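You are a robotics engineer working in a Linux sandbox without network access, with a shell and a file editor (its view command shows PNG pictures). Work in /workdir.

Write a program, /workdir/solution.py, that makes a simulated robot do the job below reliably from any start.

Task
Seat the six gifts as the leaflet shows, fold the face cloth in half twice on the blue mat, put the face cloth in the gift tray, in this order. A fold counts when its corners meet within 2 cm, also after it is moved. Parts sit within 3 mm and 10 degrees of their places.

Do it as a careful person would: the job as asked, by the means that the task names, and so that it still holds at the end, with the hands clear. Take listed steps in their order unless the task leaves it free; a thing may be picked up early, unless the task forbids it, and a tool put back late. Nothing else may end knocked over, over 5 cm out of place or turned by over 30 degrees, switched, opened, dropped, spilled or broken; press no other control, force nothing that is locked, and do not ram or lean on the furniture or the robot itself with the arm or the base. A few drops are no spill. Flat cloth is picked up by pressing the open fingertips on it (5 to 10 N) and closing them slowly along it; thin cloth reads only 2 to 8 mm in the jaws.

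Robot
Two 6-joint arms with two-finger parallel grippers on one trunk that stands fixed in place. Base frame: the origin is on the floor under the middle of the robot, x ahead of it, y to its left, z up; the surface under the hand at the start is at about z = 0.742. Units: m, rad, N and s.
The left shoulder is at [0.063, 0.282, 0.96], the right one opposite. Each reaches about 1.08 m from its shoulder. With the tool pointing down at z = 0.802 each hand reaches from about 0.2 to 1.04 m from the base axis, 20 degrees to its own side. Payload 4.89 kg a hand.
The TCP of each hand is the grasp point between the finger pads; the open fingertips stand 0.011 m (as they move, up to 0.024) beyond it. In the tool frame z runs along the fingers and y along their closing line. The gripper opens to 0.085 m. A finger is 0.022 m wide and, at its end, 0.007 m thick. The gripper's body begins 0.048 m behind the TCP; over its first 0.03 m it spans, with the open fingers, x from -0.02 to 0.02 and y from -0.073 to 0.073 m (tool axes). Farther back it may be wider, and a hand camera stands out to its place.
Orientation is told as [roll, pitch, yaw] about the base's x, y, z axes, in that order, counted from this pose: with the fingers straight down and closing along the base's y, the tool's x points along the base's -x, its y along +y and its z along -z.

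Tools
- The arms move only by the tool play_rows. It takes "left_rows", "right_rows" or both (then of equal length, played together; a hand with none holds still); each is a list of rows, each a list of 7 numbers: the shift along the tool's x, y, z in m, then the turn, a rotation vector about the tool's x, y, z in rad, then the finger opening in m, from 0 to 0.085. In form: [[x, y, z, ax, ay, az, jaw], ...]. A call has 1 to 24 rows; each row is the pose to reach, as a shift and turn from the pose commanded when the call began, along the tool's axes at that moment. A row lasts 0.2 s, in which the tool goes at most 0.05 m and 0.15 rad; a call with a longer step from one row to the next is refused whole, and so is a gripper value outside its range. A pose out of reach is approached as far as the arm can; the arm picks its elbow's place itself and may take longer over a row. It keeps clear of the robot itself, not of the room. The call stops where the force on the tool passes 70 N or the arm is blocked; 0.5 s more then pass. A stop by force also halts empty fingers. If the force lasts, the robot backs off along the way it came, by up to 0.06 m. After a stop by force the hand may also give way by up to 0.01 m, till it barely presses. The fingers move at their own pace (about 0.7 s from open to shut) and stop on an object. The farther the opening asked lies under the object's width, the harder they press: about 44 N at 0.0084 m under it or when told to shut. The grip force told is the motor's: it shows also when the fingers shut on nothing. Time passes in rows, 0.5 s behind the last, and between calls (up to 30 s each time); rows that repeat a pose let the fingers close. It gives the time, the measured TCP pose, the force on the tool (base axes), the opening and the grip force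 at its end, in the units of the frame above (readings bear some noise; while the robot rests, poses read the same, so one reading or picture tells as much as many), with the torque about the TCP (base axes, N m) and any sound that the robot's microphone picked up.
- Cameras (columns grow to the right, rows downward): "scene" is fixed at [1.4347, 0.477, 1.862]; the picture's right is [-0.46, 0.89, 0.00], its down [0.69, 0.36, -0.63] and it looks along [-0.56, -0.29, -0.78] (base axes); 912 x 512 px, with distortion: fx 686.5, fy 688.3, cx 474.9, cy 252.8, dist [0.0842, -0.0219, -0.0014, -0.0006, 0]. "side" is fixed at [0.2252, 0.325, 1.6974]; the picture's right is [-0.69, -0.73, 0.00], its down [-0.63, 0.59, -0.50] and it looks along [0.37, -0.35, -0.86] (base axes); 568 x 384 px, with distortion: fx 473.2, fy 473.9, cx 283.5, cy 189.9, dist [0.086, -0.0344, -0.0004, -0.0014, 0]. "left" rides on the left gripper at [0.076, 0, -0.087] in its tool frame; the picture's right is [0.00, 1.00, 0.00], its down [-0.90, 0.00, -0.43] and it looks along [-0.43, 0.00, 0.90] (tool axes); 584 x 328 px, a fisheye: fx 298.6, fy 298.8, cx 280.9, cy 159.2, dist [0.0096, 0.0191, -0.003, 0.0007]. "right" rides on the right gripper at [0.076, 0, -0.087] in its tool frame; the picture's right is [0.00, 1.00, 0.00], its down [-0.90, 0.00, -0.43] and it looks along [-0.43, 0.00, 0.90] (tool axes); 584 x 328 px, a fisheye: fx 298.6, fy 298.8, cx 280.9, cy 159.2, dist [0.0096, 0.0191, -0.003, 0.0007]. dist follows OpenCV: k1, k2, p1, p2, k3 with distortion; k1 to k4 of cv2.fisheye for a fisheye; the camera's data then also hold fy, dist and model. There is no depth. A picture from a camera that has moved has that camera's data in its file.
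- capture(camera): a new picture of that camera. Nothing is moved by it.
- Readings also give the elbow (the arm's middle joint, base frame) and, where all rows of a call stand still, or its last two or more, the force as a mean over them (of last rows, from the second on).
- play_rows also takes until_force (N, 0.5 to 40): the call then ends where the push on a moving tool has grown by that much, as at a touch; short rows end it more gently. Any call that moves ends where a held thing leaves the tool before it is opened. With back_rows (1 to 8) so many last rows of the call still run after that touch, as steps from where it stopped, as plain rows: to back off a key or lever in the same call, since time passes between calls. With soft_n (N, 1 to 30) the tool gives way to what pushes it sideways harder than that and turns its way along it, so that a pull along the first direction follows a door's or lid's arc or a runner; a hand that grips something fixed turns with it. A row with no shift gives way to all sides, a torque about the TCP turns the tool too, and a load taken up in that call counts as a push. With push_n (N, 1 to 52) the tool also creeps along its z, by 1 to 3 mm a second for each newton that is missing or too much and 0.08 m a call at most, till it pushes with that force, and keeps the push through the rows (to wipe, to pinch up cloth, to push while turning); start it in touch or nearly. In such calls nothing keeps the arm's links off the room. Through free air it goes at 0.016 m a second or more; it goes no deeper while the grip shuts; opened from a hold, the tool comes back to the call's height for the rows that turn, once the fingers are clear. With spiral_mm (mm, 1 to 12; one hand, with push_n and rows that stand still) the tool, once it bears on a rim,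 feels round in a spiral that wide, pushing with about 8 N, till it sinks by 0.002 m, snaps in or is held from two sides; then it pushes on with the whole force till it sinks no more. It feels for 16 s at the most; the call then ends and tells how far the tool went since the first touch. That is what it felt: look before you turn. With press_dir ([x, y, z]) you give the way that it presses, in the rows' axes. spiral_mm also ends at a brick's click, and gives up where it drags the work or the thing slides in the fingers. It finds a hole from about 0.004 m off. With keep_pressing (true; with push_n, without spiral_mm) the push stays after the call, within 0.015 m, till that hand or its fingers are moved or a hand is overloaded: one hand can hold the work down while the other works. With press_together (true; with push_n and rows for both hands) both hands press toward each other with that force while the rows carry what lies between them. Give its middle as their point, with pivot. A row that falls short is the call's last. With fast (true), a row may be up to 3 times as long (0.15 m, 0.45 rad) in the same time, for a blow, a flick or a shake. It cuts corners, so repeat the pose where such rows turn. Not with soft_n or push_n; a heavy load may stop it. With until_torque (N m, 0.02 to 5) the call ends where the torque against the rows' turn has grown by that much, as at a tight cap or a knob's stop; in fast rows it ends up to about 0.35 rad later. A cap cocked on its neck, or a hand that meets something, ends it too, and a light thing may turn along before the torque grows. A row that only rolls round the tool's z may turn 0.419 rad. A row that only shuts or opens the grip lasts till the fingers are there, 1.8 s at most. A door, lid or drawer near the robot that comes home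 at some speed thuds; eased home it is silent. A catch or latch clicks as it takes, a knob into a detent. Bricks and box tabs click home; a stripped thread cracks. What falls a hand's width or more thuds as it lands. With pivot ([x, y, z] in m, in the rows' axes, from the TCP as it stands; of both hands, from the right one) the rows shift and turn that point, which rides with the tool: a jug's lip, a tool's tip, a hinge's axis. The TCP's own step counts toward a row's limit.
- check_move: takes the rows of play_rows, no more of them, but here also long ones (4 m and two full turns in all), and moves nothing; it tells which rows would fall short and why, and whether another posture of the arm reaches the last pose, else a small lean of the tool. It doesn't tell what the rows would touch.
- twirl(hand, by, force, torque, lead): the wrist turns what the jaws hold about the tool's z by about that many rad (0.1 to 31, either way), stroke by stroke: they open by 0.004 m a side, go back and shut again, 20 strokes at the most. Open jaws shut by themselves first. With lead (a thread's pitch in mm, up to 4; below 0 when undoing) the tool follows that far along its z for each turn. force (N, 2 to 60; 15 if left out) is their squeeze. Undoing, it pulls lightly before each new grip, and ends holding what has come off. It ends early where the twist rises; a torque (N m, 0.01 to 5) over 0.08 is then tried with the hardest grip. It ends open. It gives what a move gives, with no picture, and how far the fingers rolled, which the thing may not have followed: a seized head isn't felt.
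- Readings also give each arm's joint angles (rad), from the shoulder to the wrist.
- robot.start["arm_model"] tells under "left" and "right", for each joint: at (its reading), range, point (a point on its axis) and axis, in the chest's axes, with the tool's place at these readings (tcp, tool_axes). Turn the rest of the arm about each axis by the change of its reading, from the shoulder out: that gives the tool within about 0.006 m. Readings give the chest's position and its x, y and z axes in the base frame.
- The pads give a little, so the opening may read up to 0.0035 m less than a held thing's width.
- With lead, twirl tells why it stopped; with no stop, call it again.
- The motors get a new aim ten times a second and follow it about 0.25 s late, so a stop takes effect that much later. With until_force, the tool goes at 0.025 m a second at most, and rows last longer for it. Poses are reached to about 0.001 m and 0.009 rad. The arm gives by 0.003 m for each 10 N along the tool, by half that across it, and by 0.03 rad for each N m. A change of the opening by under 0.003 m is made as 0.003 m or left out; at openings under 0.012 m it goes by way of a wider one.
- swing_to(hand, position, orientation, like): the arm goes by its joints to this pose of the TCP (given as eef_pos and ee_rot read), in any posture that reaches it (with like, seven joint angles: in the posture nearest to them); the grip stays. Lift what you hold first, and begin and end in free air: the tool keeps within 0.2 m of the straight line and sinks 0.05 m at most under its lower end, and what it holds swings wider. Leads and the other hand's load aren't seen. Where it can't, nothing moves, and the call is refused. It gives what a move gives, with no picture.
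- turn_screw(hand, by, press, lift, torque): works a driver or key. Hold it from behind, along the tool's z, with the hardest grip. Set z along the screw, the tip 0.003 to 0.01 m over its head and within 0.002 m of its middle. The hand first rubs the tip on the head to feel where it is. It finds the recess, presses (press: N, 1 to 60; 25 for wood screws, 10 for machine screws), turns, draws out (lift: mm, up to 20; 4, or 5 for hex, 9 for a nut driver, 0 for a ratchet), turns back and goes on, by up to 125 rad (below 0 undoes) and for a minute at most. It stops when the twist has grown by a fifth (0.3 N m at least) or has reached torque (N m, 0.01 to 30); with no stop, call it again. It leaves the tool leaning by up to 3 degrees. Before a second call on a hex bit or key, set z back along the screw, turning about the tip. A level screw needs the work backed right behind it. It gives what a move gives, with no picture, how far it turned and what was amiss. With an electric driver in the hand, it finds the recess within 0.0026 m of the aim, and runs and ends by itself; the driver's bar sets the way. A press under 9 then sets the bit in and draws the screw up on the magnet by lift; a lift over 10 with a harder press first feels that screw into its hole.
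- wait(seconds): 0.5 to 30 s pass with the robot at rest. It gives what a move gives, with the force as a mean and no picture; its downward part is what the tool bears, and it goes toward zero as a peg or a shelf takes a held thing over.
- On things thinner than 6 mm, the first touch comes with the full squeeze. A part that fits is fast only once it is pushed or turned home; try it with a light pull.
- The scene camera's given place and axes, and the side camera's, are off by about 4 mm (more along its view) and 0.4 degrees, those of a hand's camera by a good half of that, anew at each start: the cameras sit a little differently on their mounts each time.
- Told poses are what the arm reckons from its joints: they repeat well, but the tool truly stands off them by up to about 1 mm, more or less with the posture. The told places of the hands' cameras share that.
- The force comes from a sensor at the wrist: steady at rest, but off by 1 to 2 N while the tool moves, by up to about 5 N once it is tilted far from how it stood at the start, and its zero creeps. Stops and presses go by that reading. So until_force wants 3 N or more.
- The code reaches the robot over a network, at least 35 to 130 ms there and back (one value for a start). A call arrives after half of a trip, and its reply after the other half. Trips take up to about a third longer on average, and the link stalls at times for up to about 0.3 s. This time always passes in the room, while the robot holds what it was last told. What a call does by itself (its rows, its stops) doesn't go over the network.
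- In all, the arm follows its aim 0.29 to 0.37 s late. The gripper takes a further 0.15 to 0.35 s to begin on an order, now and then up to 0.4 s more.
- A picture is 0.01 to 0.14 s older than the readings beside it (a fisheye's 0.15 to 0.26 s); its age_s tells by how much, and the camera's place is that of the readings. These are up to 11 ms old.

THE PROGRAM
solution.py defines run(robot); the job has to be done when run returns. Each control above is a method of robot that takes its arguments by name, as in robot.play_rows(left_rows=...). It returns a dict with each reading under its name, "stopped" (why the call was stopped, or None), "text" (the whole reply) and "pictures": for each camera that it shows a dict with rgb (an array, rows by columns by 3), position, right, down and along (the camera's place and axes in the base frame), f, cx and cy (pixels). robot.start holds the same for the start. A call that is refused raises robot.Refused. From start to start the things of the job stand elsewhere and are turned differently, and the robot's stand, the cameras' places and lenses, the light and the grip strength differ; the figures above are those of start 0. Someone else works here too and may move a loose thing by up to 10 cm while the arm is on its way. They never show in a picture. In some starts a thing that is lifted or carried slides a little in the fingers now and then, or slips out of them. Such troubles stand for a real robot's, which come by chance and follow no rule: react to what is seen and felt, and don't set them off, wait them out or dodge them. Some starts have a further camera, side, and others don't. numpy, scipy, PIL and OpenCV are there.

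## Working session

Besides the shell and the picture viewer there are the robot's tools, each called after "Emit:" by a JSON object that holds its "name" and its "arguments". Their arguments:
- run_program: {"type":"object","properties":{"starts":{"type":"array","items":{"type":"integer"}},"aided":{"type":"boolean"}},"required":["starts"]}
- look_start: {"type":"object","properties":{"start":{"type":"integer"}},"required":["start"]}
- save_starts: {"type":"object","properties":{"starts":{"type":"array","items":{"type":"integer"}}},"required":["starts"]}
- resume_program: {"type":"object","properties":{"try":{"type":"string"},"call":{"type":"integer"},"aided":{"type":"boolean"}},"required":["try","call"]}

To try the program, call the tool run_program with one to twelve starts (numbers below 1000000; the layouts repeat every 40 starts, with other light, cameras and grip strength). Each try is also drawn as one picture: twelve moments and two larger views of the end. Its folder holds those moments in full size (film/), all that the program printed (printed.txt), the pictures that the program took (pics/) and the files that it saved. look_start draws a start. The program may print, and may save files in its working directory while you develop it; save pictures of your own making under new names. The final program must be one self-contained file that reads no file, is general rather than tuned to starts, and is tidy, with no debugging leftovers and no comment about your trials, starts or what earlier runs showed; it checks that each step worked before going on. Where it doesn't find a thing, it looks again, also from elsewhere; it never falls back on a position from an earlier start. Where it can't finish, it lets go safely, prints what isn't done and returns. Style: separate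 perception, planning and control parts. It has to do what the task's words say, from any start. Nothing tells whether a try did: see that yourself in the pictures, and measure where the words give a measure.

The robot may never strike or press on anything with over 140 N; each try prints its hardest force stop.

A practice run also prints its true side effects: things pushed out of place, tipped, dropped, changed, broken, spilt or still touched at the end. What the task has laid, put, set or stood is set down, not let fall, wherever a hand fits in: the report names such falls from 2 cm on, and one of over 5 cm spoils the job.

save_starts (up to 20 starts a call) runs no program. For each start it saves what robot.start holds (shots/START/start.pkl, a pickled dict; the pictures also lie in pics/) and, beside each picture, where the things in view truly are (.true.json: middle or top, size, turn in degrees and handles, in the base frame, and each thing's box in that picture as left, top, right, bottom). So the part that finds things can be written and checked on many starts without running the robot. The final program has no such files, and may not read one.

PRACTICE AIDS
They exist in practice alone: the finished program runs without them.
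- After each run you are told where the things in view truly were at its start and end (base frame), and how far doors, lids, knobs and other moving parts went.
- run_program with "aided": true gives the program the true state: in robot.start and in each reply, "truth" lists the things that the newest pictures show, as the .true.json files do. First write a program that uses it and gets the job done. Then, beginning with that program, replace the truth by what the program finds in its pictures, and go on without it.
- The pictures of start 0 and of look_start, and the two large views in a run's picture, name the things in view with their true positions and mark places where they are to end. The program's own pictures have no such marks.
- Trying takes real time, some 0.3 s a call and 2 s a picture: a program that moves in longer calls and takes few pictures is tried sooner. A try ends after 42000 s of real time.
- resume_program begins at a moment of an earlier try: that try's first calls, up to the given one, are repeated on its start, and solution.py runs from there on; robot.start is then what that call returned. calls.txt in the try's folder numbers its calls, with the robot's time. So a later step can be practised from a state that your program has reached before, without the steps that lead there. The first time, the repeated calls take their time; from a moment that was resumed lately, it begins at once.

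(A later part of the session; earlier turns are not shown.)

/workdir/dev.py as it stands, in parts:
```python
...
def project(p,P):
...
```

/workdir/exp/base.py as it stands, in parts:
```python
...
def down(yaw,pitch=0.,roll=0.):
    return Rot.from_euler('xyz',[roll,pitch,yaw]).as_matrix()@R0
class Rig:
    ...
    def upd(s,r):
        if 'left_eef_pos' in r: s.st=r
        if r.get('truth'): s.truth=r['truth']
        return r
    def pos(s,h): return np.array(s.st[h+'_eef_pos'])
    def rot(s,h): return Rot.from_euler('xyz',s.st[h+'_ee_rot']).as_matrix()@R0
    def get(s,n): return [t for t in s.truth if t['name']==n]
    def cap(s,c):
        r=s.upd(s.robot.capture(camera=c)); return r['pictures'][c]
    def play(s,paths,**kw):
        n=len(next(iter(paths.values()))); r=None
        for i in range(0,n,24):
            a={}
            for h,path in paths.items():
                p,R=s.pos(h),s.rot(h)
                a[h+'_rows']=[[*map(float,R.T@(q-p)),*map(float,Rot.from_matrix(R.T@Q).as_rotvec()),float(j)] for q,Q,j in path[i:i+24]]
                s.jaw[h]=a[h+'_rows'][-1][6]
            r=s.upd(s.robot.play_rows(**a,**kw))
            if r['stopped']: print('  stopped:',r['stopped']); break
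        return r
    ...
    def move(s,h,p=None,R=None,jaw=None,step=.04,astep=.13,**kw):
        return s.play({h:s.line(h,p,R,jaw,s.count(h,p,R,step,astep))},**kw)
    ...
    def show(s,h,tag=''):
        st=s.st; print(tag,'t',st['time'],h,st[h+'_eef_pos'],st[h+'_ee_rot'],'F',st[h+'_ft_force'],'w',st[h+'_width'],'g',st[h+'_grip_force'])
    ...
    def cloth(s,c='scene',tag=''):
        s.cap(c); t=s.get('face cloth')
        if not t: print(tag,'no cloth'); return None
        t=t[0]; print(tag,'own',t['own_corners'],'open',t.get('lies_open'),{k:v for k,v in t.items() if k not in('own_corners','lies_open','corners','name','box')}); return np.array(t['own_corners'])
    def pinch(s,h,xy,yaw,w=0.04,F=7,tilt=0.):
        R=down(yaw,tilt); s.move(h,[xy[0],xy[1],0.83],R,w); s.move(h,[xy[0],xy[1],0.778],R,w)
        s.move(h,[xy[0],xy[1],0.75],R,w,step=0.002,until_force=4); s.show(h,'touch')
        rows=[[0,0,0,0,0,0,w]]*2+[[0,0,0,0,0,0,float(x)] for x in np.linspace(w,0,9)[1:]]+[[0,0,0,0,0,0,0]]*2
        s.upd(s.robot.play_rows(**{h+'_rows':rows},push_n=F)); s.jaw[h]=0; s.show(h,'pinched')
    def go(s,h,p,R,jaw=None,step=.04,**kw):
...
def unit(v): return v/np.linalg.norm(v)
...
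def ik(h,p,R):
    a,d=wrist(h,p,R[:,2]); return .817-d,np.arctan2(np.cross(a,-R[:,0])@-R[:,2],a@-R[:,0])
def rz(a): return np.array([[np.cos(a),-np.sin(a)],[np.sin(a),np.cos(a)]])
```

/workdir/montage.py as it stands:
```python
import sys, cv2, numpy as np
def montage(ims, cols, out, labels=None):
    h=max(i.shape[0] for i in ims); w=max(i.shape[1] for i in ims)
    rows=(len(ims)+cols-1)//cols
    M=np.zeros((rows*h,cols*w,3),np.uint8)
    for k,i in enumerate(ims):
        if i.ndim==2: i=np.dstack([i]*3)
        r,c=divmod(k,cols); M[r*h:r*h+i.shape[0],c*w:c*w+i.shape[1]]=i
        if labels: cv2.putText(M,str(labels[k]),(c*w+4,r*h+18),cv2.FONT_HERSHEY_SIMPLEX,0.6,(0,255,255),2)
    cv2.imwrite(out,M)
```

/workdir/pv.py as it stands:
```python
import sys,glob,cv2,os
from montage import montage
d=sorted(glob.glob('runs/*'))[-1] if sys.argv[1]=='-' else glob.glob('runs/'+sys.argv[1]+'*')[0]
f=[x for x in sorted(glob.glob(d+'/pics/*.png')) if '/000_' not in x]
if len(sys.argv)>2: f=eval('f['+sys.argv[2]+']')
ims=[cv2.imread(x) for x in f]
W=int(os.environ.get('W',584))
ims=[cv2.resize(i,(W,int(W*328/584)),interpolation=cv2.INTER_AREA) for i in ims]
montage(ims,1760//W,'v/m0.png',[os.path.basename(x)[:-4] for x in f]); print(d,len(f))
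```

Emit:
{"name": "resume_program", "arguments": {"try": "005_start23", "call": 69, "aided": true}}

```text
start 23: the program ran to its end; ended at 116 s after 18 calls; force stops 0; side effects: wj face cloth is still touched; picture: runs/006_start23/film.png
truly, at the start (base frame, m): gift tray middle [0.363, -0.057, 0.759], turned 178.0 degrees; face cream jar middle [0.619, -0.235, 0.76], turned 145.0 degrees; serum bottle middle [0.65, 0.059, 0.754], turned 150.0 degrees; eye cream pot middle [0.517, -0.075, 0.756], turned -99.0 degrees; lip balm pot middle [0.558, 0.084, 0.756], turned 130.0 degrees; guest soap middle [0.544, -0.159, 0.754], turned 21.0 degrees; guest soap middle [0.458, 0.138, 0.754], turned 76.0 degrees; face cloth middle [0.831, -0.016, 0.768], its own corners [[0.903, 0.014, 0.745], [0.793, -0.038, 0.747], [0.721, -0.065, 0.745], [0.887, -0.053, 0.774]], 25% lying open; blue mat top [0.615, -0.066, 0.742], turned -179.0 degrees; gift tray top [0.361, -0.11, 0.746], turned 178.0 degrees; gift leaflet middle [0.497, -0.417, 0.873], turned -179.0 degrees; boxed perfume middle [0.778, -0.653, 0.925], turned 98.0 degrees
truly, at the end (base frame, m): gift tray middle [0.363, -0.057, 0.759], turned 178.0 degrees; face cream jar middle [0.436, 0.027, 0.784], turned 158.0 degrees; serum bottle middle [0.382, 0.031, 0.778], turned 178.0 degrees; eye cream pot middle [0.335, 0.007, 0.78], turned -100.0 degrees; lip balm pot middle [0.336, 0.059, 0.78], turned 131.0 degrees; guest soap middle [0.288, 0.009, 0.778], turned -2.0 degrees; guest soap middle [0.29, 0.059, 0.778], turned -2.0 degrees; face cloth middle [0.801, -0.024, 0.95], its own corners [[0.791, 0.022, 0.788], [0.858, -0.107, 0.882], [0.764, -0.041, 1.052], [0.85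, -0.029, 0.957]], 13% lying open; blue mat top [0.615, -0.066, 0.742], turned -179.0 degrees; gift tray top [0.361, -0.11, 0.746], turned 178.0 degrees; gift leaflet middle [0.497, -0.417, 0.873], turned -179.0 degrees
 own [[0.903, 0.014, 0.745], [0.793, -0.038, 0.747], [0.721, -0.065, 0.745], [0.887, -0.053, 0.774]] open 0.25 {'centre': [0.831, -0.016, 0.768], 'top_z': 0.804}
  stopped: stopped in row 10 (left hand): the force on the tool changed by as much as was asked; the commanded pose now lies on the row's line, as far along as the tool got
touch t 101.3 left [0.7338, -0.0447, 0.7627] [0.004, 0.0, 0.002] F [-0.2, -0.4, 2.9] w 0.0704 g 0.3
pinched t 106.4 left [0.7346, -0.0442, 0.7716] [0.003, -0.009, 0.002] F [1.6, 2.8, 7.3] w 0.009 g 15.1
SHORT [ 0.7537 -0.0447  0.8873] [ 0.7546 -0.0442  0.8916] (np.float64(0.07187708022828587), np.float64(0.4280399384266813))
 t 108.5 left [0.7537, -0.0447, 0.8873] [-0.004, 0.004, 0.0] F [-0.2, -0.1, -0.4] w 0.0083 g 13.8
 own [[0.903, 0.014, 0.745], [0.793, -0.038, 0.746], [0.747, -0.051, 0.859], [0.867, -0.03, 0.794]] open 0.21 {'centre': [0.824, -0.018, 0.795], 'top_z': 0.895}
SHORT [ 0.7702 -0.0346  1.0808] [ 0.78 -0.03  1.2 ] (np.float64(-0.06480751220795622), np.float64(0.40011478972656))
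 t 110.6 left [0.7702, -0.0346, 1.0808] [-0.005, 0.0, 0.0] F [0.3, -0.4, -0.5] w 0.0083 g 13.7
 own [[0.782, 0.014, 0.788], [0.867, -0.107, 0.885], [0.764, -0.041, 1.052], [0.855, -0.018, 0.958]] open 0.13 {'centre': [0.802, -0.024, 0.95], 'top_z': 1.084}
 own [[0.786, 0.02, 0.788], [0.863, -0.106, 0.883], [0.763, -0.041, 1.052], [0.849, -0.027, 0.956]] open 0.13 {'centre': [0.801, -0.024, 0.95], 'top_z': 1.084}
real 88.65151000022888 115.6
```

```bash
cd /workdir; python3 pv.py -; tail -1 $(ls -d runs/*|tail -1)/calls.txt
```

```text
runs/006_start23 10
87 115.6 s capture
```

View /workdir/v/m0.png

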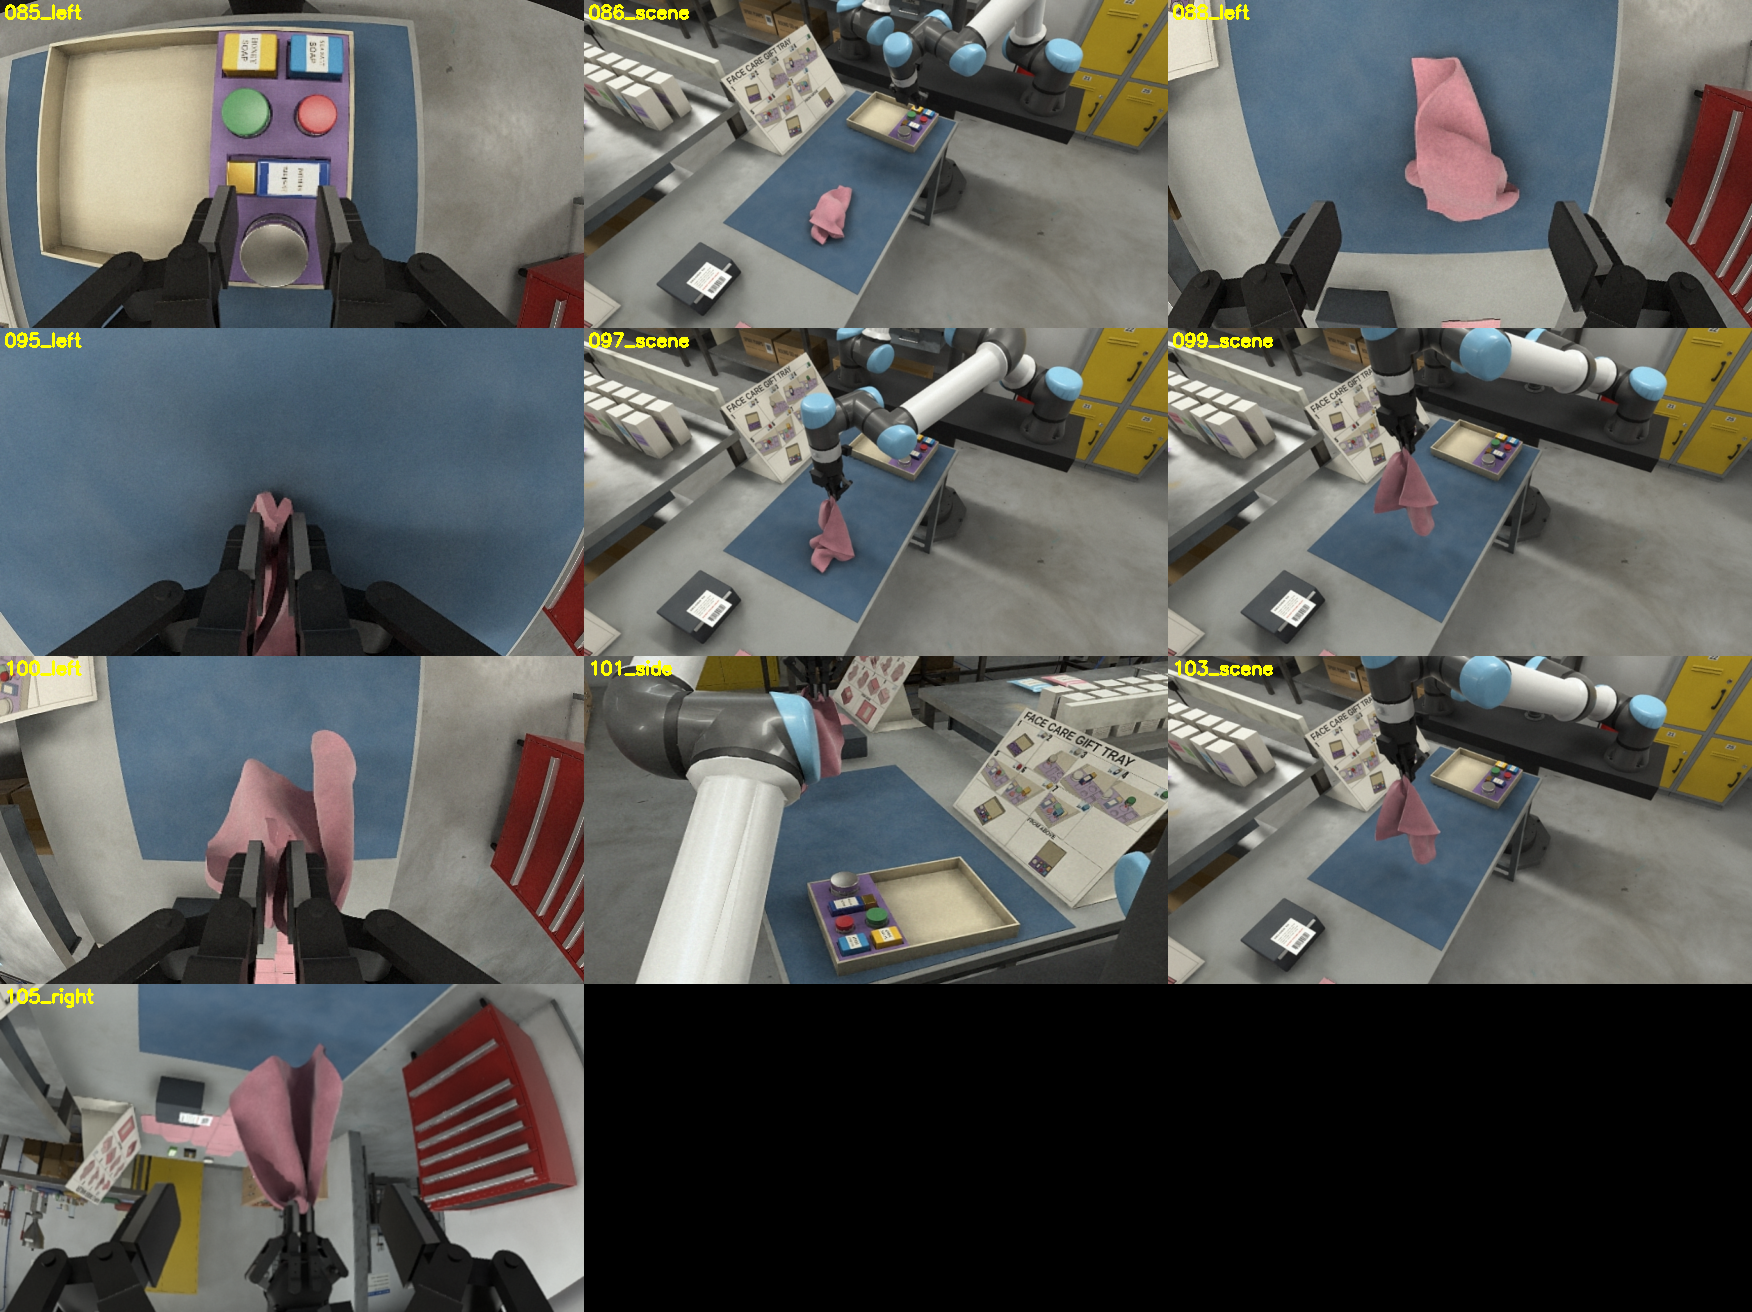

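```bash
cd /workdir; python3 -c "import mujoco" ; which gcc g++ cc; python3 -c "import numba"; sed -n '/^def project/,/return np.stack/p' dev.py >> exp/base.py; cat >> exp/base.py <<'E'
def top(p,c,size,res=0.001,z=0.747):
    n=int(size/res); u,v=np.meshgrid((np.arange(n)-n/2)*res,(np.arange(n)-n/2)*res)
    P=np.stack([c[0]+u,c[1]-v,u*0+z],-1); q=project(p,P).astype(np.float32)
    return cv2.remap(np.ascontiguousarray(p['rgb']),q[...,0],q[...,1],cv2.INTER_LINEAR),P
def pink(im):
    f=im.astype(float)+5; return (f[...,0]>1.15*f[...,1])&(f[...,0]>.95*f[...,2])
def inward(pic,c):
    im,P=top(pic,c,.08); m=pink(im)&(np.linalg.norm(P[...,:2]-c[:2],axis=-1)<.035); return unit(P[m][:,:2].mean(0)-c[:2])
def reach(h,tip,yaw,margin=.02):
    """tool pose whose closed fingertips are at tip, leaning outward as little as needed"""
    sg=1 if h=='left' else -1; r=unit(np.array([tip[0]-.06,tip[1]-.42*sg,0]))
    for t in np.arange(0,1.5,.05):
        R=Rot.from_rotvec(np.cross(r,[0,0,1])*t).as_matrix()@down(yaw); p=np.array(tip)-.024*R[:,2]
        if ik(h,p,R)[0]>margin: break
    return p,R
def wrap(a,p=2*np.pi): return (a+p/2)%p-p/2
def path(g,h,pts,step=.025,**kw):
    """pts: (x,y,z,yaw) of the fingertips"""
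    out=[(g.pos(h),g.rot(h),g.jaw[h])]
    for q in pts:
        p,R=reach(h,q[:3],q[3]) if len(q)==4 else q
        p0,Q,j=out[-1]; v=Rot.from_matrix(Q.T@R).as_rotvec(); n=max(1,int(np.ceil(max(np.linalg.norm(p-p0)/step,np.linalg.norm(v)/.13))))
        out+=[(p0+(p-p0)*k/n,Q@Rot.from_rotvec(v*k/n).as_matrix(),j) for k in range(1,n+1)]
    return g.play({h:out[1:]},**kw)
E
cat > exp/e5.py <<'E'
def run(robot):
    g=Rig(robot); t0=time.time(); h='left'
    g.go('right',[0.42,-0.2,1.12],down(0.4,-0.6))
    path(g,h,[(.80,-.0,1.03,0),(.52,-.06,.765,0)])
    g.move(h,jaw=.06); g.go(h,[.5,-.06,.85],down(0)); g.go(h,[.6,-.03,1.03],down(0),.085); c=g.cloth(h); pic=g.cap(h)
    for k in (0,2):
        d=inward(pic,c[k]); yaw=wrap(np.arctan2(d[1],d[0]),np.pi); print(d,yaw)
        g.pinch(h,c[k,:2]+d*.025,yaw,.03); g.cap(h)
        if g.st['left_width']<.001: break
        p=g.pos(h); path(g,h,[(p[0]+d[0]*.05,p[1]+d[1]*.05,.88,yaw),(.68,-.03,1.12,0)]); g.show(h); g.cloth(); g.cap('right')
        path(g,h,[(.82,-.03,1.07,0),(.55,-.03,.775,0),(.51,-.03,.76,0)]); g.cloth()
        g.move(h,jaw=.05); g.go(h,[.5,-.03,.85],down(0)); g.go(h,[.6,-.03,1.03],down(0),.085); c=g.cloth(h); pic=g.st['pictures'][h]
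    print('real',time.time()-t0, g.st['time'])
E
cat exp/base.py exp/e5.py > solution.py
```

```text
which: no gcc in (/usr/local/sbin:/usr/local/bin:/usr/sbin:/usr/bin:/sbin:/bin)
which: no g++ in (/usr/local/sbin:/usr/local/bin:/usr/sbin:/usr/bin:/sbin:/bin)
which: no cc in (/usr/local/sbin:/usr/local/bin:/usr/sbin:/usr/bin:/sbin:/bin)
Traceback (most recent call last):
  File "<string>", line 1, in <module>
    import numba
ModuleNotFoundError: No module named 'numba'
```

Emit:
{"name": "resume_program", "arguments": {"try": "006_start23", "call": 87, "aided": true}}

```text
start 23: the program crashed; ended at 149 s after 21 calls; force stops 0; side effects: none; picture: runs/007_start23/film.png
truly, at the start (base frame, m): gift tray middle [0.363, -0.057, 0.759], turned 178.0 degrees; face cream jar middle [0.619, -0.235, 0.76], turned 145.0 degrees; serum bottle middle [0.65, 0.059, 0.754], turned 150.0 degrees; eye cream pot middle [0.517, -0.075, 0.756], turned -99.0 degrees; lip balm pot middle [0.558, 0.084, 0.756], turned 130.0 degrees; guest soap middle [0.544, -0.159, 0.754], turned 21.0 degrees; guest soap middle [0.458, 0.138, 0.754], turned 76.0 degrees; face cloth middle [0.831, -0.016, 0.768], its own corners [[0.903, 0.014, 0.745], [0.793, -0.038, 0.747], [0.721, -0.065, 0.745], [0.887, -0.053, 0.774]], 25% lying open; blue mat top [0.615, -0.066, 0.742], turned -179.0 degrees; gift tray top [0.361, -0.11, 0.746], turned 178.0 degrees; gift leaflet middle [0.497, -0.417, 0.873], turned -179.0 degrees; boxed perfume middle [0.778, -0.653, 0.925], turned 98.0 degrees
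truly, at the end (base frame, m): gift tray middle [0.363, -0.057, 0.759], turned 178.0 degrees; face cream jar middle [0.436, 0.027, 0.784], turned 158.0 degrees; serum bottle middle [0.382, 0.031, 0.778], turned 178.0 degrees; eye cream pot middle [0.335, 0.007, 0.78], turned -100.0 degrees; lip balm pot middle [0.336, 0.059, 0.78], turned 131.0 degrees; guest soap middle [0.288, 0.009, 0.778], turned -2.0 degrees; guest soap middle [0.29, 0.059, 0.778], turned -2.0 degrees; face cloth middle [0.603, -0.015, 0.754], its own corners [[0.475, 0.03, 0.775], [0.649, -0.083, 0.773], [0.749, 0.0, 0.745], [0.702, 0.017, 0.754]], 45% lying open; blue mat top [0.615, -0.066, 0.742], turned -179.0 degrees; gift tray top [0.361, -0.11, 0.746], turned 178.0 degrees; gift leaflet middle [0.497, -0.417, 0.873], turned -179.0 degrees
truly, parts that move: mailer right inner wall turns from 90 (shut) to 0 (open) degrees: 0 at the start, 0 to 0 on the way, 0 at the end
 own [[0.791, 0.091, 0.745], [0.71, -0.125, 0.769], [0.5, -0.08, 0.745], [0.591, 0.054, 0.745]] open 0.54 {'centre': [0.652, -0.021, 0.754], 'top_z': 0.776}
[-0.5659 -0.8245] 0.9693070976879437
  stopped: stopped in row 7 (left hand): the force on the tool changed by as much as was asked; the commanded pose now lies on the row's line, as far along as the tool got
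touch t 131.4 left [0.7777, 0.0702, 0.7699] [0.002, 0.0, 0.967] F [0.0, -0.6, 2.6] w 0.0304 g 1.0
pinched t 134.9 left [0.7772, 0.0715, 0.7708] [0.005, 0.002, 0.967] F [-1.4, 3.4, 6.3] w 0.0048 g 15.9
 t 139.0 left [0.6781, -0.0311, 1.1398] [-0.002, -0.002, 0.004] F [0.0, -0.4, -0.4] w 0.0038 g 25.0
 own [[0.707, -0.029, 1.116], [0.71, -0.051, 0.956], [0.584, -0.022, 0.819], [0.709, -0.044, 0.894]] open 0.15 {'centre': [0.643, -0.033, 0.979], 'top_z': 1.13}
 own [[0.539, -0.027, 0.766], [0.647, -0.085, 0.774], [0.749, 0.0, 0.745], [0.7, 0.016, 0.755]] open 0.38 {'centre': [0.604, -0.018, 0.756], 'top_z': 0.781}
 own [[0.475, 0.03, 0.775], [0.649, -0.083, 0.773], [0.749, 0.0, 0.745], [0.702, 0.017, 0.754]] open 0.45 {'centre': [0.603, -0.015, 0.754], 'top_z': 0.78}
Traceback (most recent call last):
  File "solution.py", line 127, in run
    g.move(h,jaw=.05); g.go(h,[.5,-.03,.85],down(0)); g.go(h,[.6,-.03,1.03],down(0),.085); c=g.cloth(h); pic=g.st['pictures'][h]
                                                                                                             ~~~~~~~~~~~~~~~~^^^
KeyError: 'left'
```

```bash
cd /workdir; python3 pv.py - 2:; tail -1 $(ls -d runs/*|tail -1)/calls.txt
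```

```text
runs/007_start23 6
108 149.2 s capture
```

View /workdir/v/m0.png

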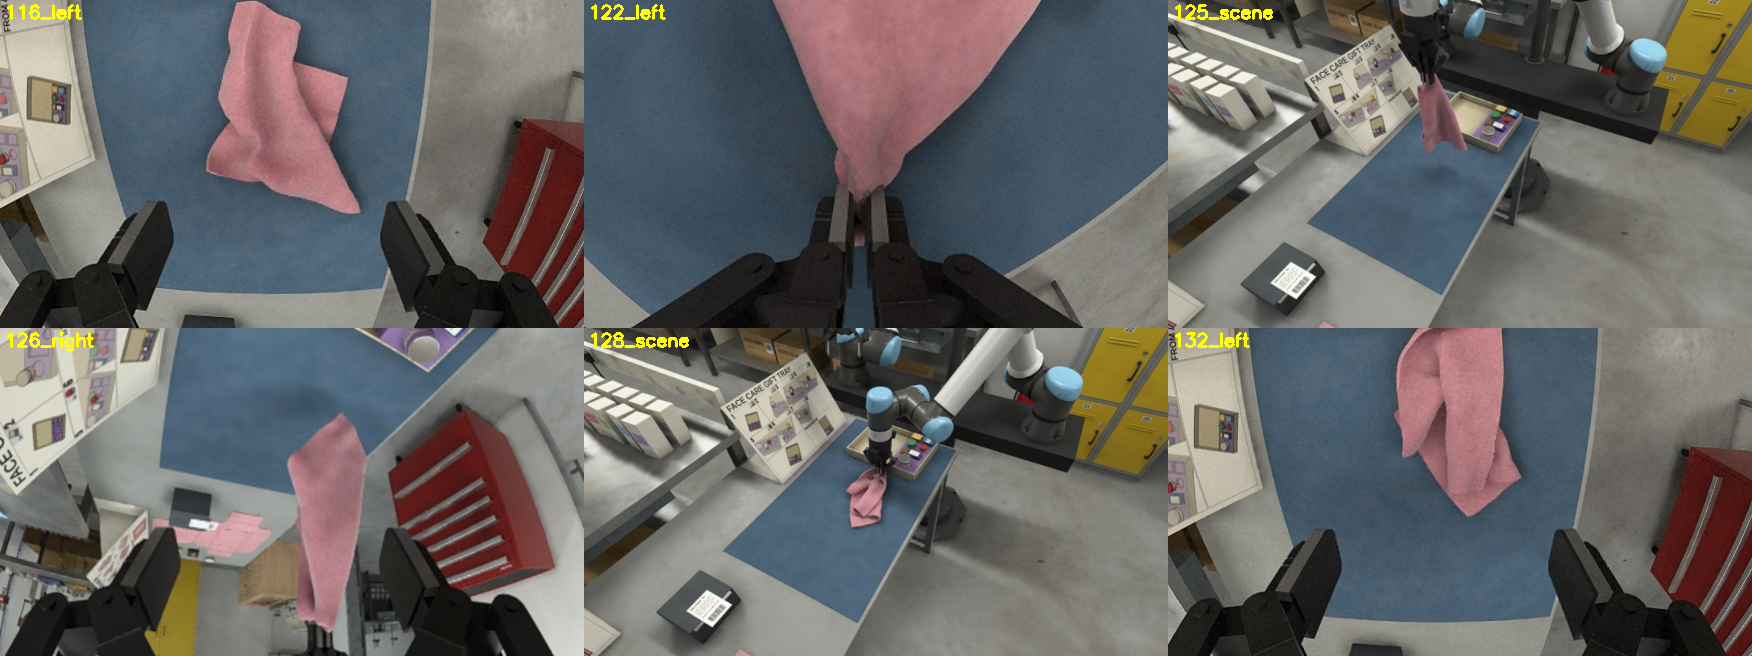

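```bash
cd /workdir; python3 -c "import mujoco; print(mujoco.__version__)"; pip list 2>/dev/null | head -50; sed -n 1,100p runs/007_start23/calls.txt | tail -22 | tr '\n' ';'
cat > exp/e6.py <<'E'
def run(robot):
    g=Rig(robot); t0=time.time(); h='left'
    c=np.array(g.get('face cloth')[0]['own_corners']); pic=robot.start['pictures']['left']
    S=np.array([[1,1],[1,-1],[-1,-1],[-1,1]])*.125
    for k in (3,1,2,0):
        m=c[:,:2].mean(0); z=(c[:,0]-m[0])+1j*(c[:,1]-m[1]); s=S[:,0]+1j*S[:,1]
        a=np.angle(np.sum(z*s.conj())); o=c[(k+2)%4,:2]; tgt=o+2*rz(a)@S[k]
        d=inward(pic,c[k]); yaw=wrap(np.arctan2(d[1],d[0]),np.pi); d2=-unit(rz(a)@S[k]); y2=yaw+wrap(np.arctan2(d2[1],d2[0])-np.arctan2(d[1],d[0]))
        print(k,d,tgt)
        g.pinch(h,c[k,:2]+d*.025,yaw,.03)
        p=g.pos(h); e=tgt+d2*.01
        path(g,h,[(p[0],p[1],.775,yaw),(*e,.775,y2),(*e,.752,y2)],step=.015); g.show(h)
        g.move(h,jaw=.04); g.move(h,g.pos(h)+[0,0,.07]); g.go(h,[.58,-.03,1.05],down(0),.085); pic=g.cap(h); t=g.get('face cloth')[0]; c=np.array(t['own_corners']); print(t)
    print('real',time.time()-t0, g.st['time'])
E
cat exp/base.py exp/e6.py > solution.py
```

```text
3.10.0
79 108.5 s capture;80 110.6 s play_rows;81 110.6 s capture;82 110.7 s capture;83 110.7 s capture;84 113.3 s wait;85 113.3 s capture;86 115.6 s play_rows;87 115.6 s capture;88 117.1 s play_rows;89 121.5 s play_rows;90 123.0 s play_rows;91 124.0 s play_rows;92 125.8 s play_rows;93 125.9 s capture;94 125.9 s capture;95 128.4 s play_rows;96 129.4 s play_rows;97 131.4 s play_rows;98 134.9 s play_rows;99 134.9 s capture;100 139.0 s play_rows;
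```

Emit:
{"name": "resume_program", "arguments": {"try": "007_start23", "call": 94, "aided": true}}

```text
start 23: the program ran to its end; ended at 199 s after 36 calls; force stops 0; side effects: none; picture: runs/008_start23/film.png
truly, at the start (base frame, m): gift tray middle [0.363, -0.057, 0.759], turned 178.0 degrees; face cream jar middle [0.619, -0.235, 0.76], turned 145.0 degrees; serum bottle middle [0.65, 0.059, 0.754], turned 150.0 degrees; eye cream pot middle [0.517, -0.075, 0.756], turned -99.0 degrees; lip balm pot middle [0.558, 0.084, 0.756], turned 130.0 degrees; guest soap middle [0.544, -0.159, 0.754], turned 21.0 degrees; guest soap middle [0.458, 0.138, 0.754], turned 76.0 degrees; face cloth middle [0.831, -0.016, 0.768], its own corners [[0.903, 0.014, 0.745], [0.793, -0.038, 0.747], [0.721, -0.065, 0.745], [0.887, -0.053, 0.774]], 25% lying open; blue mat top [0.615, -0.066, 0.742], turned -179.0 degrees; gift tray top [0.361, -0.11, 0.746], turned 178.0 degrees; gift leaflet middle [0.497, -0.417, 0.873], turned -179.0 degrees; boxed perfume middle [0.778, -0.653, 0.925], turned 98.0 degrees
truly, at the end (base frame, m): gift tray middle [0.363, -0.057, 0.759], turned 178.0 degrees; face cream jar middle [0.436, 0.027, 0.784], turned 158.0 degrees; serum bottle middle [0.382, 0.031, 0.778], turned 178.0 degrees; eye cream pot middle [0.335, 0.007, 0.78], turned -100.0 degrees; lip balm pot middle [0.336, 0.059, 0.78], turned 131.0 degrees; guest soap middle [0.288, 0.009, 0.778], turned -2.0 degrees; guest soap middle [0.29, 0.059, 0.778], turned -2.0 degrees; face cloth middle [0.641, -0.023, 0.752], its own corners [[0.787, 0.087, 0.746], [0.712, -0.134, 0.75], [0.475, -0.102, 0.745], [0.587, 0.056, 0.745]], 58% lying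 open; blue mat top [0.615, -0.066, 0.742], turned -179.0 degrees; gift tray top [0.361, -0.11, 0.746], turned 178.0 degrees; gift leaflet middle [0.497, -0.417, 0.873], turned -179.0 degrees
truly, parts that move: mailer right inner wall turns from 90 (shut) to 0 (open) degrees: 0 at the start, 0 to 0 on the way, 0 at the end
n the tool changed by as much as was asked; the commanded pose now lies on the row's line, as far along as the tool got
touch t 152.5 left [0.6992, -0.1024, 0.7702] [0.004, -0.005, -1.093] F [-0.1, 0.1, 2.1] w 0.0304 g 0.5
pinched t 160.8 left [0.699, -0.1033, 0.77] [0.004, -0.007, -1.091] F [0.3, -1.2, 7.8] w 0.0035 g 3.6
  stopped: stopped in row 3 (left hand): the held thing left the tool; the commanded pose is now the measured one
 t 161.9 left [0.7043, -0.1128, 0.7953] [0.004, -0.014, -1.091] F [-0.1, 0.1, 0.3] w 0.0 g 20.2
{'name': 'face cloth', 'centre': [0.653, -0.021, 0.754], 'corners': [[0.712, -0.137, 0.75], [0.794, 0.089, 0.75], [0.587, 0.055, 0.745], [0.5, -0.08, 0.745]], 'top_z': 0.775, 'own_corners': [[0.794, 0.089, 0.75], [0.712, -0.137, 0.75], [0.5, -0.08, 0.745], [0.587, 0.055, 0.745]], 'lies_open': 0.54}
2 [0.8053 0.5929] [ 0.4915 -0.094 ]
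  stopped: stopped in row 7 (left hand): the force on the tool changed by as much as was asked; the commanded pose now lies on the row's line, as far along as the tool got
touch t 171.7 left [0.5209, -0.0651, 0.7699] [-0.004, -0.004, 0.637] F [-0.6, -0.2, 2.8] w 0.0304 g 0.0
pinched t 175.6 left [0.5216, -0.0655, 0.7697] [-0.007, 0.002, 0.635] F [-0.3, 0.8, 7.0] w 0.0048 g 24.7
 t 177.6 left [0.4992, -0.0885, 0.7728] [0.007, -0.003, 0.546] F [0.1, 0.1, 0.7] w 0.0045 g 24.7
{'name': 'face cloth', 'centre': [0.639, -0.026, 0.753], 'corners': [[0.707, -0.14, 0.749], [0.778, 0.09, 0.751], [0.587, 0.056, 0.745], [0.473, -0.107, 0.745]], 'top_z': 0.772, 'own_corners': [[0.778, 0.09, 0.751], [0.707, -0.14, 0.749], [0.473, -0.107, 0.745], [0.587, 0.056, 0.745]], 'lies_open': 0.56}
0 [-0.3764 -0.9264] [0.7718 0.082 ]
  stopped: stopped in row 6 (left hand): the force on the tool changed by as much as was asked; the commanded pose now lies on the row's line, as far along as the tool got
touch t 187.5 left [0.7688, 0.067, 0.7721] [-0.002, -0.005, 1.183] F [0.6, 0.2, 2.4] w 0.0294 g 0.3
pinched t 192.1 left [0.7678, 0.0673, 0.7727] [0.005, -0.003, 1.192] F [-4.4, 2.6, 7.0] w 0.0032 g 24.9
 t 194.6 left [0.7649, 0.0764, 0.7746] [-0.005, -0.002, 0.56] F [0.3, 0.3, 3.5] w 0.0029 g 24.5
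{'name': 'face cloth', 'centre': [0.641, -0.023, 0.752], 'corners': [[0.712, -0.134, 0.75], [0.787, 0.087, 0.746], [0.587, 0.056, 0.745], [0.475, -0.102, 0.745]], 'top_z': 0.77, 'own_corners': [[0.787, 0.087, 0.746], [0.712, -0.134, 0.75], [0.475, -0.102, 0.745], [0.587, 0.056, 0.745]], 'lies_open': 0.58}
real 119.85151863098145 199.1
```

```bash
cd /workdir; python3 pv.py - ; tail -1 $(ls -d runs/*|tail -1)/calls.txt
```

```text
runs/008_start23 5
130 199.1 s capture
```

View /workdir/v/m0.png

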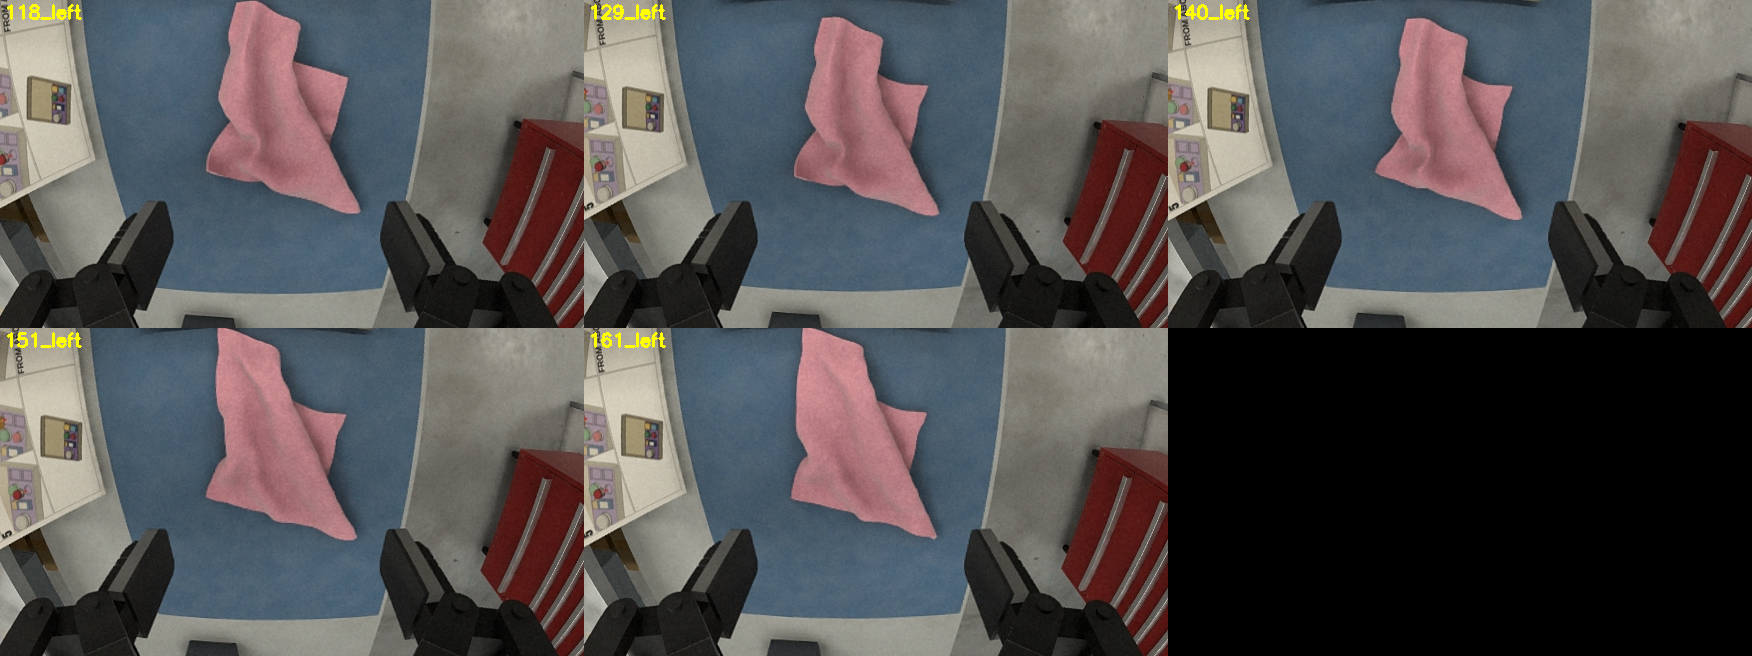

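```bash
cd /workdir; head -8 runs/008_start23/printed.txt | cut -c1-200; sed -n 95,104p runs/008_start23/calls.txt| tr '\n' ';'
```

```text
3 [ 0.4097 -0.9122] [0.5243 0.1759]
  stopped: stopped in row 7 (left hand): the force on the tool changed by as much as was asked; the commanded pose now lies on the row's line, as far along as the tool got
touch t 131.6 left [0.6014, 0.0313, 0.77] [-0.002, 0.005, -1.15] F [-0.3, -0.2, 2.3] w 0.0304 g 0.1
pinched t 141.0 left [0.6017, 0.0313, 0.7697] [0.007, -0.004, -1.15] F [1.3, -1.2, 7.1] w 0.0026 g 3.1
  stopped: stopped in row 4 (left hand): the held thing left the tool; the commanded pose is now the measured one
 t 142.1 left [0.5949, 0.044, 0.7957] [0.0, 0.002, -1.133] F [0.1, -0.7, 0.1] w 0.0 g 20.2
{'name': 'face cloth', 'centre': [0.652, -0.021, 0.754], 'corners': [[0.71, -0.125, 0.769], [0.791, 0.092, 0.745], [0.587, 0.055, 0.745], [0.5, -0.08, 0.745]], 'top_z': 0.775, 'own_corners': [[0.791, 
1 [-0.4591  0.8884] [ 0.7747 -0.2446]
95 128.4 s play_rows;96 129.6 s play_rows;97 131.6 s play_rows;98 141.0 s play_rows;99 142.1 s play_rows;100 143.6 s play_rows;101 144.6 s play_rows;102 147.1 s play_rows;103 147.1 s capture;104 149.6 s play_rows;
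```

```bash
cd /workdir; cat > exp/e6.py <<'E'
def run(robot):
    g=Rig(robot); t0=time.time(); h='left'
    c=np.array(g.get('face cloth')[0]['own_corners']); pic=robot.start['pictures']['left']
    S=np.array([[1,1],[1,-1],[-1,-1],[-1,1]])*.125
    for k in (3,1,2,0):
        m=c[:,:2].mean(0); z=(c[:,0]-m[0])+1j*(c[:,1]-m[1]); s=S[:,0]+1j*S[:,1]
        a=np.angle(np.sum(z*s.conj())); o=c[(k+2)%4,:2]; tgt=o+2*rz(a)@S[k]
        d=inward(pic,c[k]); yaw=wrap(np.arctan2(d[1],d[0]),np.pi); d2=-unit(rz(a)@S[k]); y2=yaw+wrap(np.arctan2(d2[1],d2[0])-np.arctan2(d[1],d[0]))
        g.pinch(h,c[k,:2]+d*.035,yaw,.045); 
        if k==3: print(g.st['text'])
        g.cap(h); g.upd(robot.wait(seconds=1)); g.show(h)
        p=g.pos(h); e=tgt+d2*.03
        path(g,h,[(p[0],p[1],.775,yaw),(*e,.775,y2),(*e,.752,y2)],step=.015); g.show(h)
        g.move(h,jaw=.04); g.move(h,g.pos(h)+[0,0,.07]); g.go(h,[.55,-.03,1.05],down(0),.085); pic=g.cap(h); t=g.get('face cloth')[0]; c=np.array(t['own_corners']); print(c.tolist(),t['lies_open'])
    print('real',time.time()-t0, g.st['time'])
E
sed -i "s/print('  stopped:',r\['stopped'\]); break/(print('  stopped:',r['stopped'][:70]) if 'as was asked' not in r['stopped'] else 0); break/" exp/base.py
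cat exp/base.py exp/e6.py > solution.py
```

```text
(no output)
```

Emit:
{"name": "resume_program", "arguments": {"try": "007_start23", "call": 94, "aided": true}}

```text
start 23: the program ran to its end; ended at 216 s after 44 calls; force stops 0; side effects: none; picture: runs/009_start23/film.png
truly, at the start (base frame, m): gift tray middle [0.363, -0.057, 0.759], turned 178.0 degrees; face cream jar middle [0.619, -0.235, 0.76], turned 145.0 degrees; serum bottle middle [0.65, 0.059, 0.754], turned 150.0 degrees; eye cream pot middle [0.517, -0.075, 0.756], turned -99.0 degrees; lip balm pot middle [0.558, 0.084, 0.756], turned 130.0 degrees; guest soap middle [0.544, -0.159, 0.754], turned 21.0 degrees; guest soap middle [0.458, 0.138, 0.754], turned 76.0 degrees; face cloth middle [0.831, -0.016, 0.768], its own corners [[0.903, 0.014, 0.745], [0.793, -0.038, 0.747], [0.721, -0.065, 0.745], [0.887, -0.053, 0.774]], 25% lying open; blue mat top [0.615, -0.066, 0.742], turned -179.0 degrees; gift tray top [0.361, -0.11, 0.746], turned 178.0 degrees; gift leaflet middle [0.497, -0.417, 0.873], turned -179.0 degrees; boxed perfume middle [0.778, -0.653, 0.925], turned 98.0 degrees
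truly, at the end (base frame, m): gift tray middle [0.361, -0.056, 0.759], turned 178.0 degrees; face cream jar middle [0.433, 0.028, 0.784], turned 158.0 degrees; serum bottle middle [0.38, 0.031, 0.778], turned 178.0 degrees; eye cream pot middle [0.332, 0.008, 0.78], turned -100.0 degrees; lip balm pot middle [0.334, 0.059, 0.78], turned 131.0 degrees; guest soap middle [0.286, 0.01, 0.778], turned -2.0 degrees; guest soap middle [0.287, 0.06, 0.778], turned -2.0 degrees; face cloth middle [0.612, 0.021, 0.748], its own corners [[0.761, 0.123, 0.764], [0.709, -0.115, 0.75], [0.467, -0.087, 0.764], [0.521, 0.159, 0.746]], 87% lying open; blue mat top [0.615, -0.066, 0.742], turned -179.0 degrees; gift tray top [0.359, -0.109, 0.746], turned 178.0 degrees; gift leaflet middle [0.497, -0.417, 0.873], turned -179.0 degrees
]
left_moment: [-0.05, 0.0, -0.01]
left_width: 0.0067
left_grip_force: 4.8
left_joint angles: [0.431, 0.712, 0.0, 1.621, 2.339, 1.573, -0.712]
left_elbow: [0.309, 0.2972, 1.2819]
right_eef_pos: [0.4193, -0.2005, 1.1202]
right_ee_rot: [0.005, -0.604, 0.403]
right_ft_force: [0.7, -1.9, -1.0]
right_mean force: [0.57, -1.77, -0.84]
right_moment: [0.26, 0.07, 0.11]
right_width: 0.0851
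right_grip_force: 0.0
right_joint angles: [0.126, -0.539, 0.0, 2.265, 2.311, 1.41, -0.232]
right_elbow: [-0.1579, -0.4399, 1.325]
left joints allow a turn about the tool's z of: [2.269, -3.665]
chest position: [-0.0001, -0.0001, 0.9601]
chest axes: [[1.0, 0.0, 0.0002], [0.0, 1.0, 0.0], [-0.0002, 0.0, 1.0]]
 t 141.9 left [0.6058, 0.0213, 0.7695] [0.005, -0.004, -1.143] F [-0.7, -1.2, 8.2] w 0.0067 g 4.7
 t 145.3 left [0.54, 0.1514, 0.7741] [0.002, 0.01, -1.021] F [-0.4, -0.3, 1.6] w 0.0035 g 25.2
[[0.754, 0.134, 0.745], [0.718, -0.119, 0.752], [0.478, -0.054, 0.745], [0.517, 0.185, 0.748]] 0.93
touch t 155.6 left [0.6947, -0.0931, 0.768] [0.005, 0.004, -0.848] F [-0.5, -0.4, 2.2] w 0.0451 g 0.0
pinched t 163.9 left [0.6952, -0.0928, 0.7701] [-0.001, -0.002, -0.847] F [-1.4, 1.5, 7.8] w 0.0067 g 8.8
 t 165.4 left [0.6952, -0.0928, 0.7701] [-0.001, -0.002, -0.847] F [-1.4, 1.5, 7.8] w 0.0067 g 9.1
 t 167.3 left [0.6973, -0.0832, 0.773] [-0.002, 0.0, -0.976] F [-0.3, 0.9, 1.5] w 0.0048 g 4.0
[[0.76, 0.121, 0.745], [0.727, -0.112, 0.751], [0.485, -0.059, 0.745], [0.519, 0.186, 0.748]] 0.9
touch t 177.1 left [0.5129, -0.0371, 0.7678] [-0.003, -0.004, 0.669] F [0.4, -0.1, 2.3] w 0.0451 g 0.2
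pinched t 185.4 left [0.5136, -0.0381, 0.7697] [-0.007, 0.002, 0.67] F [1.1, -3.3, 6.6] w 0.007 g 6.7
 t 187.0 left [0.5135, -0.0381, 0.7697] [-0.007, 0.002, 0.67] F [1.2, -3.1, 6.7] w 0.007 g 6.7
 t 189.0 left [0.4913, -0.0595, 0.7728] [0.005, -0.002, 0.6] F [1.1, -0.4, 0.8] w 0.0064 g 4.5
[[0.759, 0.122, 0.745], [0.702, -0.125, 0.754], [0.467, -0.088, 0.764], [0.504, 0.154, 0.751]] 0.93
touch t 198.9 left [0.7297, 0.1033, 0.7684] [0.004, 0.002, 0.576] F [0.1, 0.0, 2.5] w 0.0451 g 0.2
pinched t 208.1 left [0.7306, 0.1022, 0.7697] [-0.002, -0.002, 0.569] F [0.1, -1.5, 6.2] w 0.0067 g 9.1
 t 209.7 left [0.7306, 0.1021, 0.7697] [-0.002, -0.002, 0.569] F [0.2, -1.8, 6.2] w 0.0067 g 9.1
 t 211.3 left [0.7293, 0.1016, 0.7731] [0.0, -0.002, 0.62] F [0.5, -0.1, 0.7] w 0.0064 g 7.1
[[0.761, 0.123, 0.764], [0.709, -0.115, 0.75], [0.467, -0.087, 0.764], [0.521, 0.159, 0.746]] 0.87
real 221.6012179851532 215.9
```

```bash
cd /workdir; python3 pv.py - ; tail -1 $(ls -d runs/*|tail -1)/calls.txt; head -28 $(ls -d runs/*|tail -1)/printed.txt | grep -v ^right
```

```text
runs/009_start23 9
138 215.9 s capture
touch t 131.6 left [0.6055, 0.0215, 0.7682] [0.0, 0.005, -1.152] F [-0.3, -0.1, 2.7] w 0.0454 g 0.1
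pinched t 140.3 left [0.6058, 0.0213, 0.7696] [0.005, -0.004, -1.143] F [-0.6, -1.3, 8.0] w 0.0067 g 4.8
time: 140.3
left_eef_pos: [0.6058, 0.0213, 0.7696]
left_ee_rot: [0.005, -0.004, -1.143]
left_ft_force: [-0.6, -1.3, 8.0]
left_mean force: [-0.23, -0.9, 7.0]
left_moment: [-0.05, 0.0, -0.01]
left_width: 0.0067
left_grip_force: 4.8
left_joint angles: [0.431, 0.712, 0.0, 1.621, 2.339, 1.573, -0.712]
left_elbow: [0.309, 0.2972, 1.2819]
left joints allow a turn about the tool's z of: [2.269, -3.665]
chest position: [-0.0001, -0.0001, 0.9601]
chest axes: [[1.0, 0.0, 0.0002], [0.0, 1.0, 0.0], [-0.0002, 0.0, 1.0]]
 t 141.9 left [0.6058, 0.0213, 0.7695] [0.005, -0.004, -1.143] F [-0.7, -1.2, 8.2] w 0.0067 g 4.7
 t 145.3 left [0.54, 0.1514, 0.7741] [0.002, 0.01, -1.021] F [-0.4, -0.3, 1.6] w 0.0035 g 25.2
[[0.754, 0.134, 0.745], [0.718, -0.119, 0.752], [0.478, -0.054, 0.745], [0.517, 0.185, 0.748]] 0.93
touch t 155.6 left [0.6947, -0.0931, 0.768] [0.005, 0.004, -0.848] F [-0.5, -0.4, 2.2] w 0.0451 g 0.0
```

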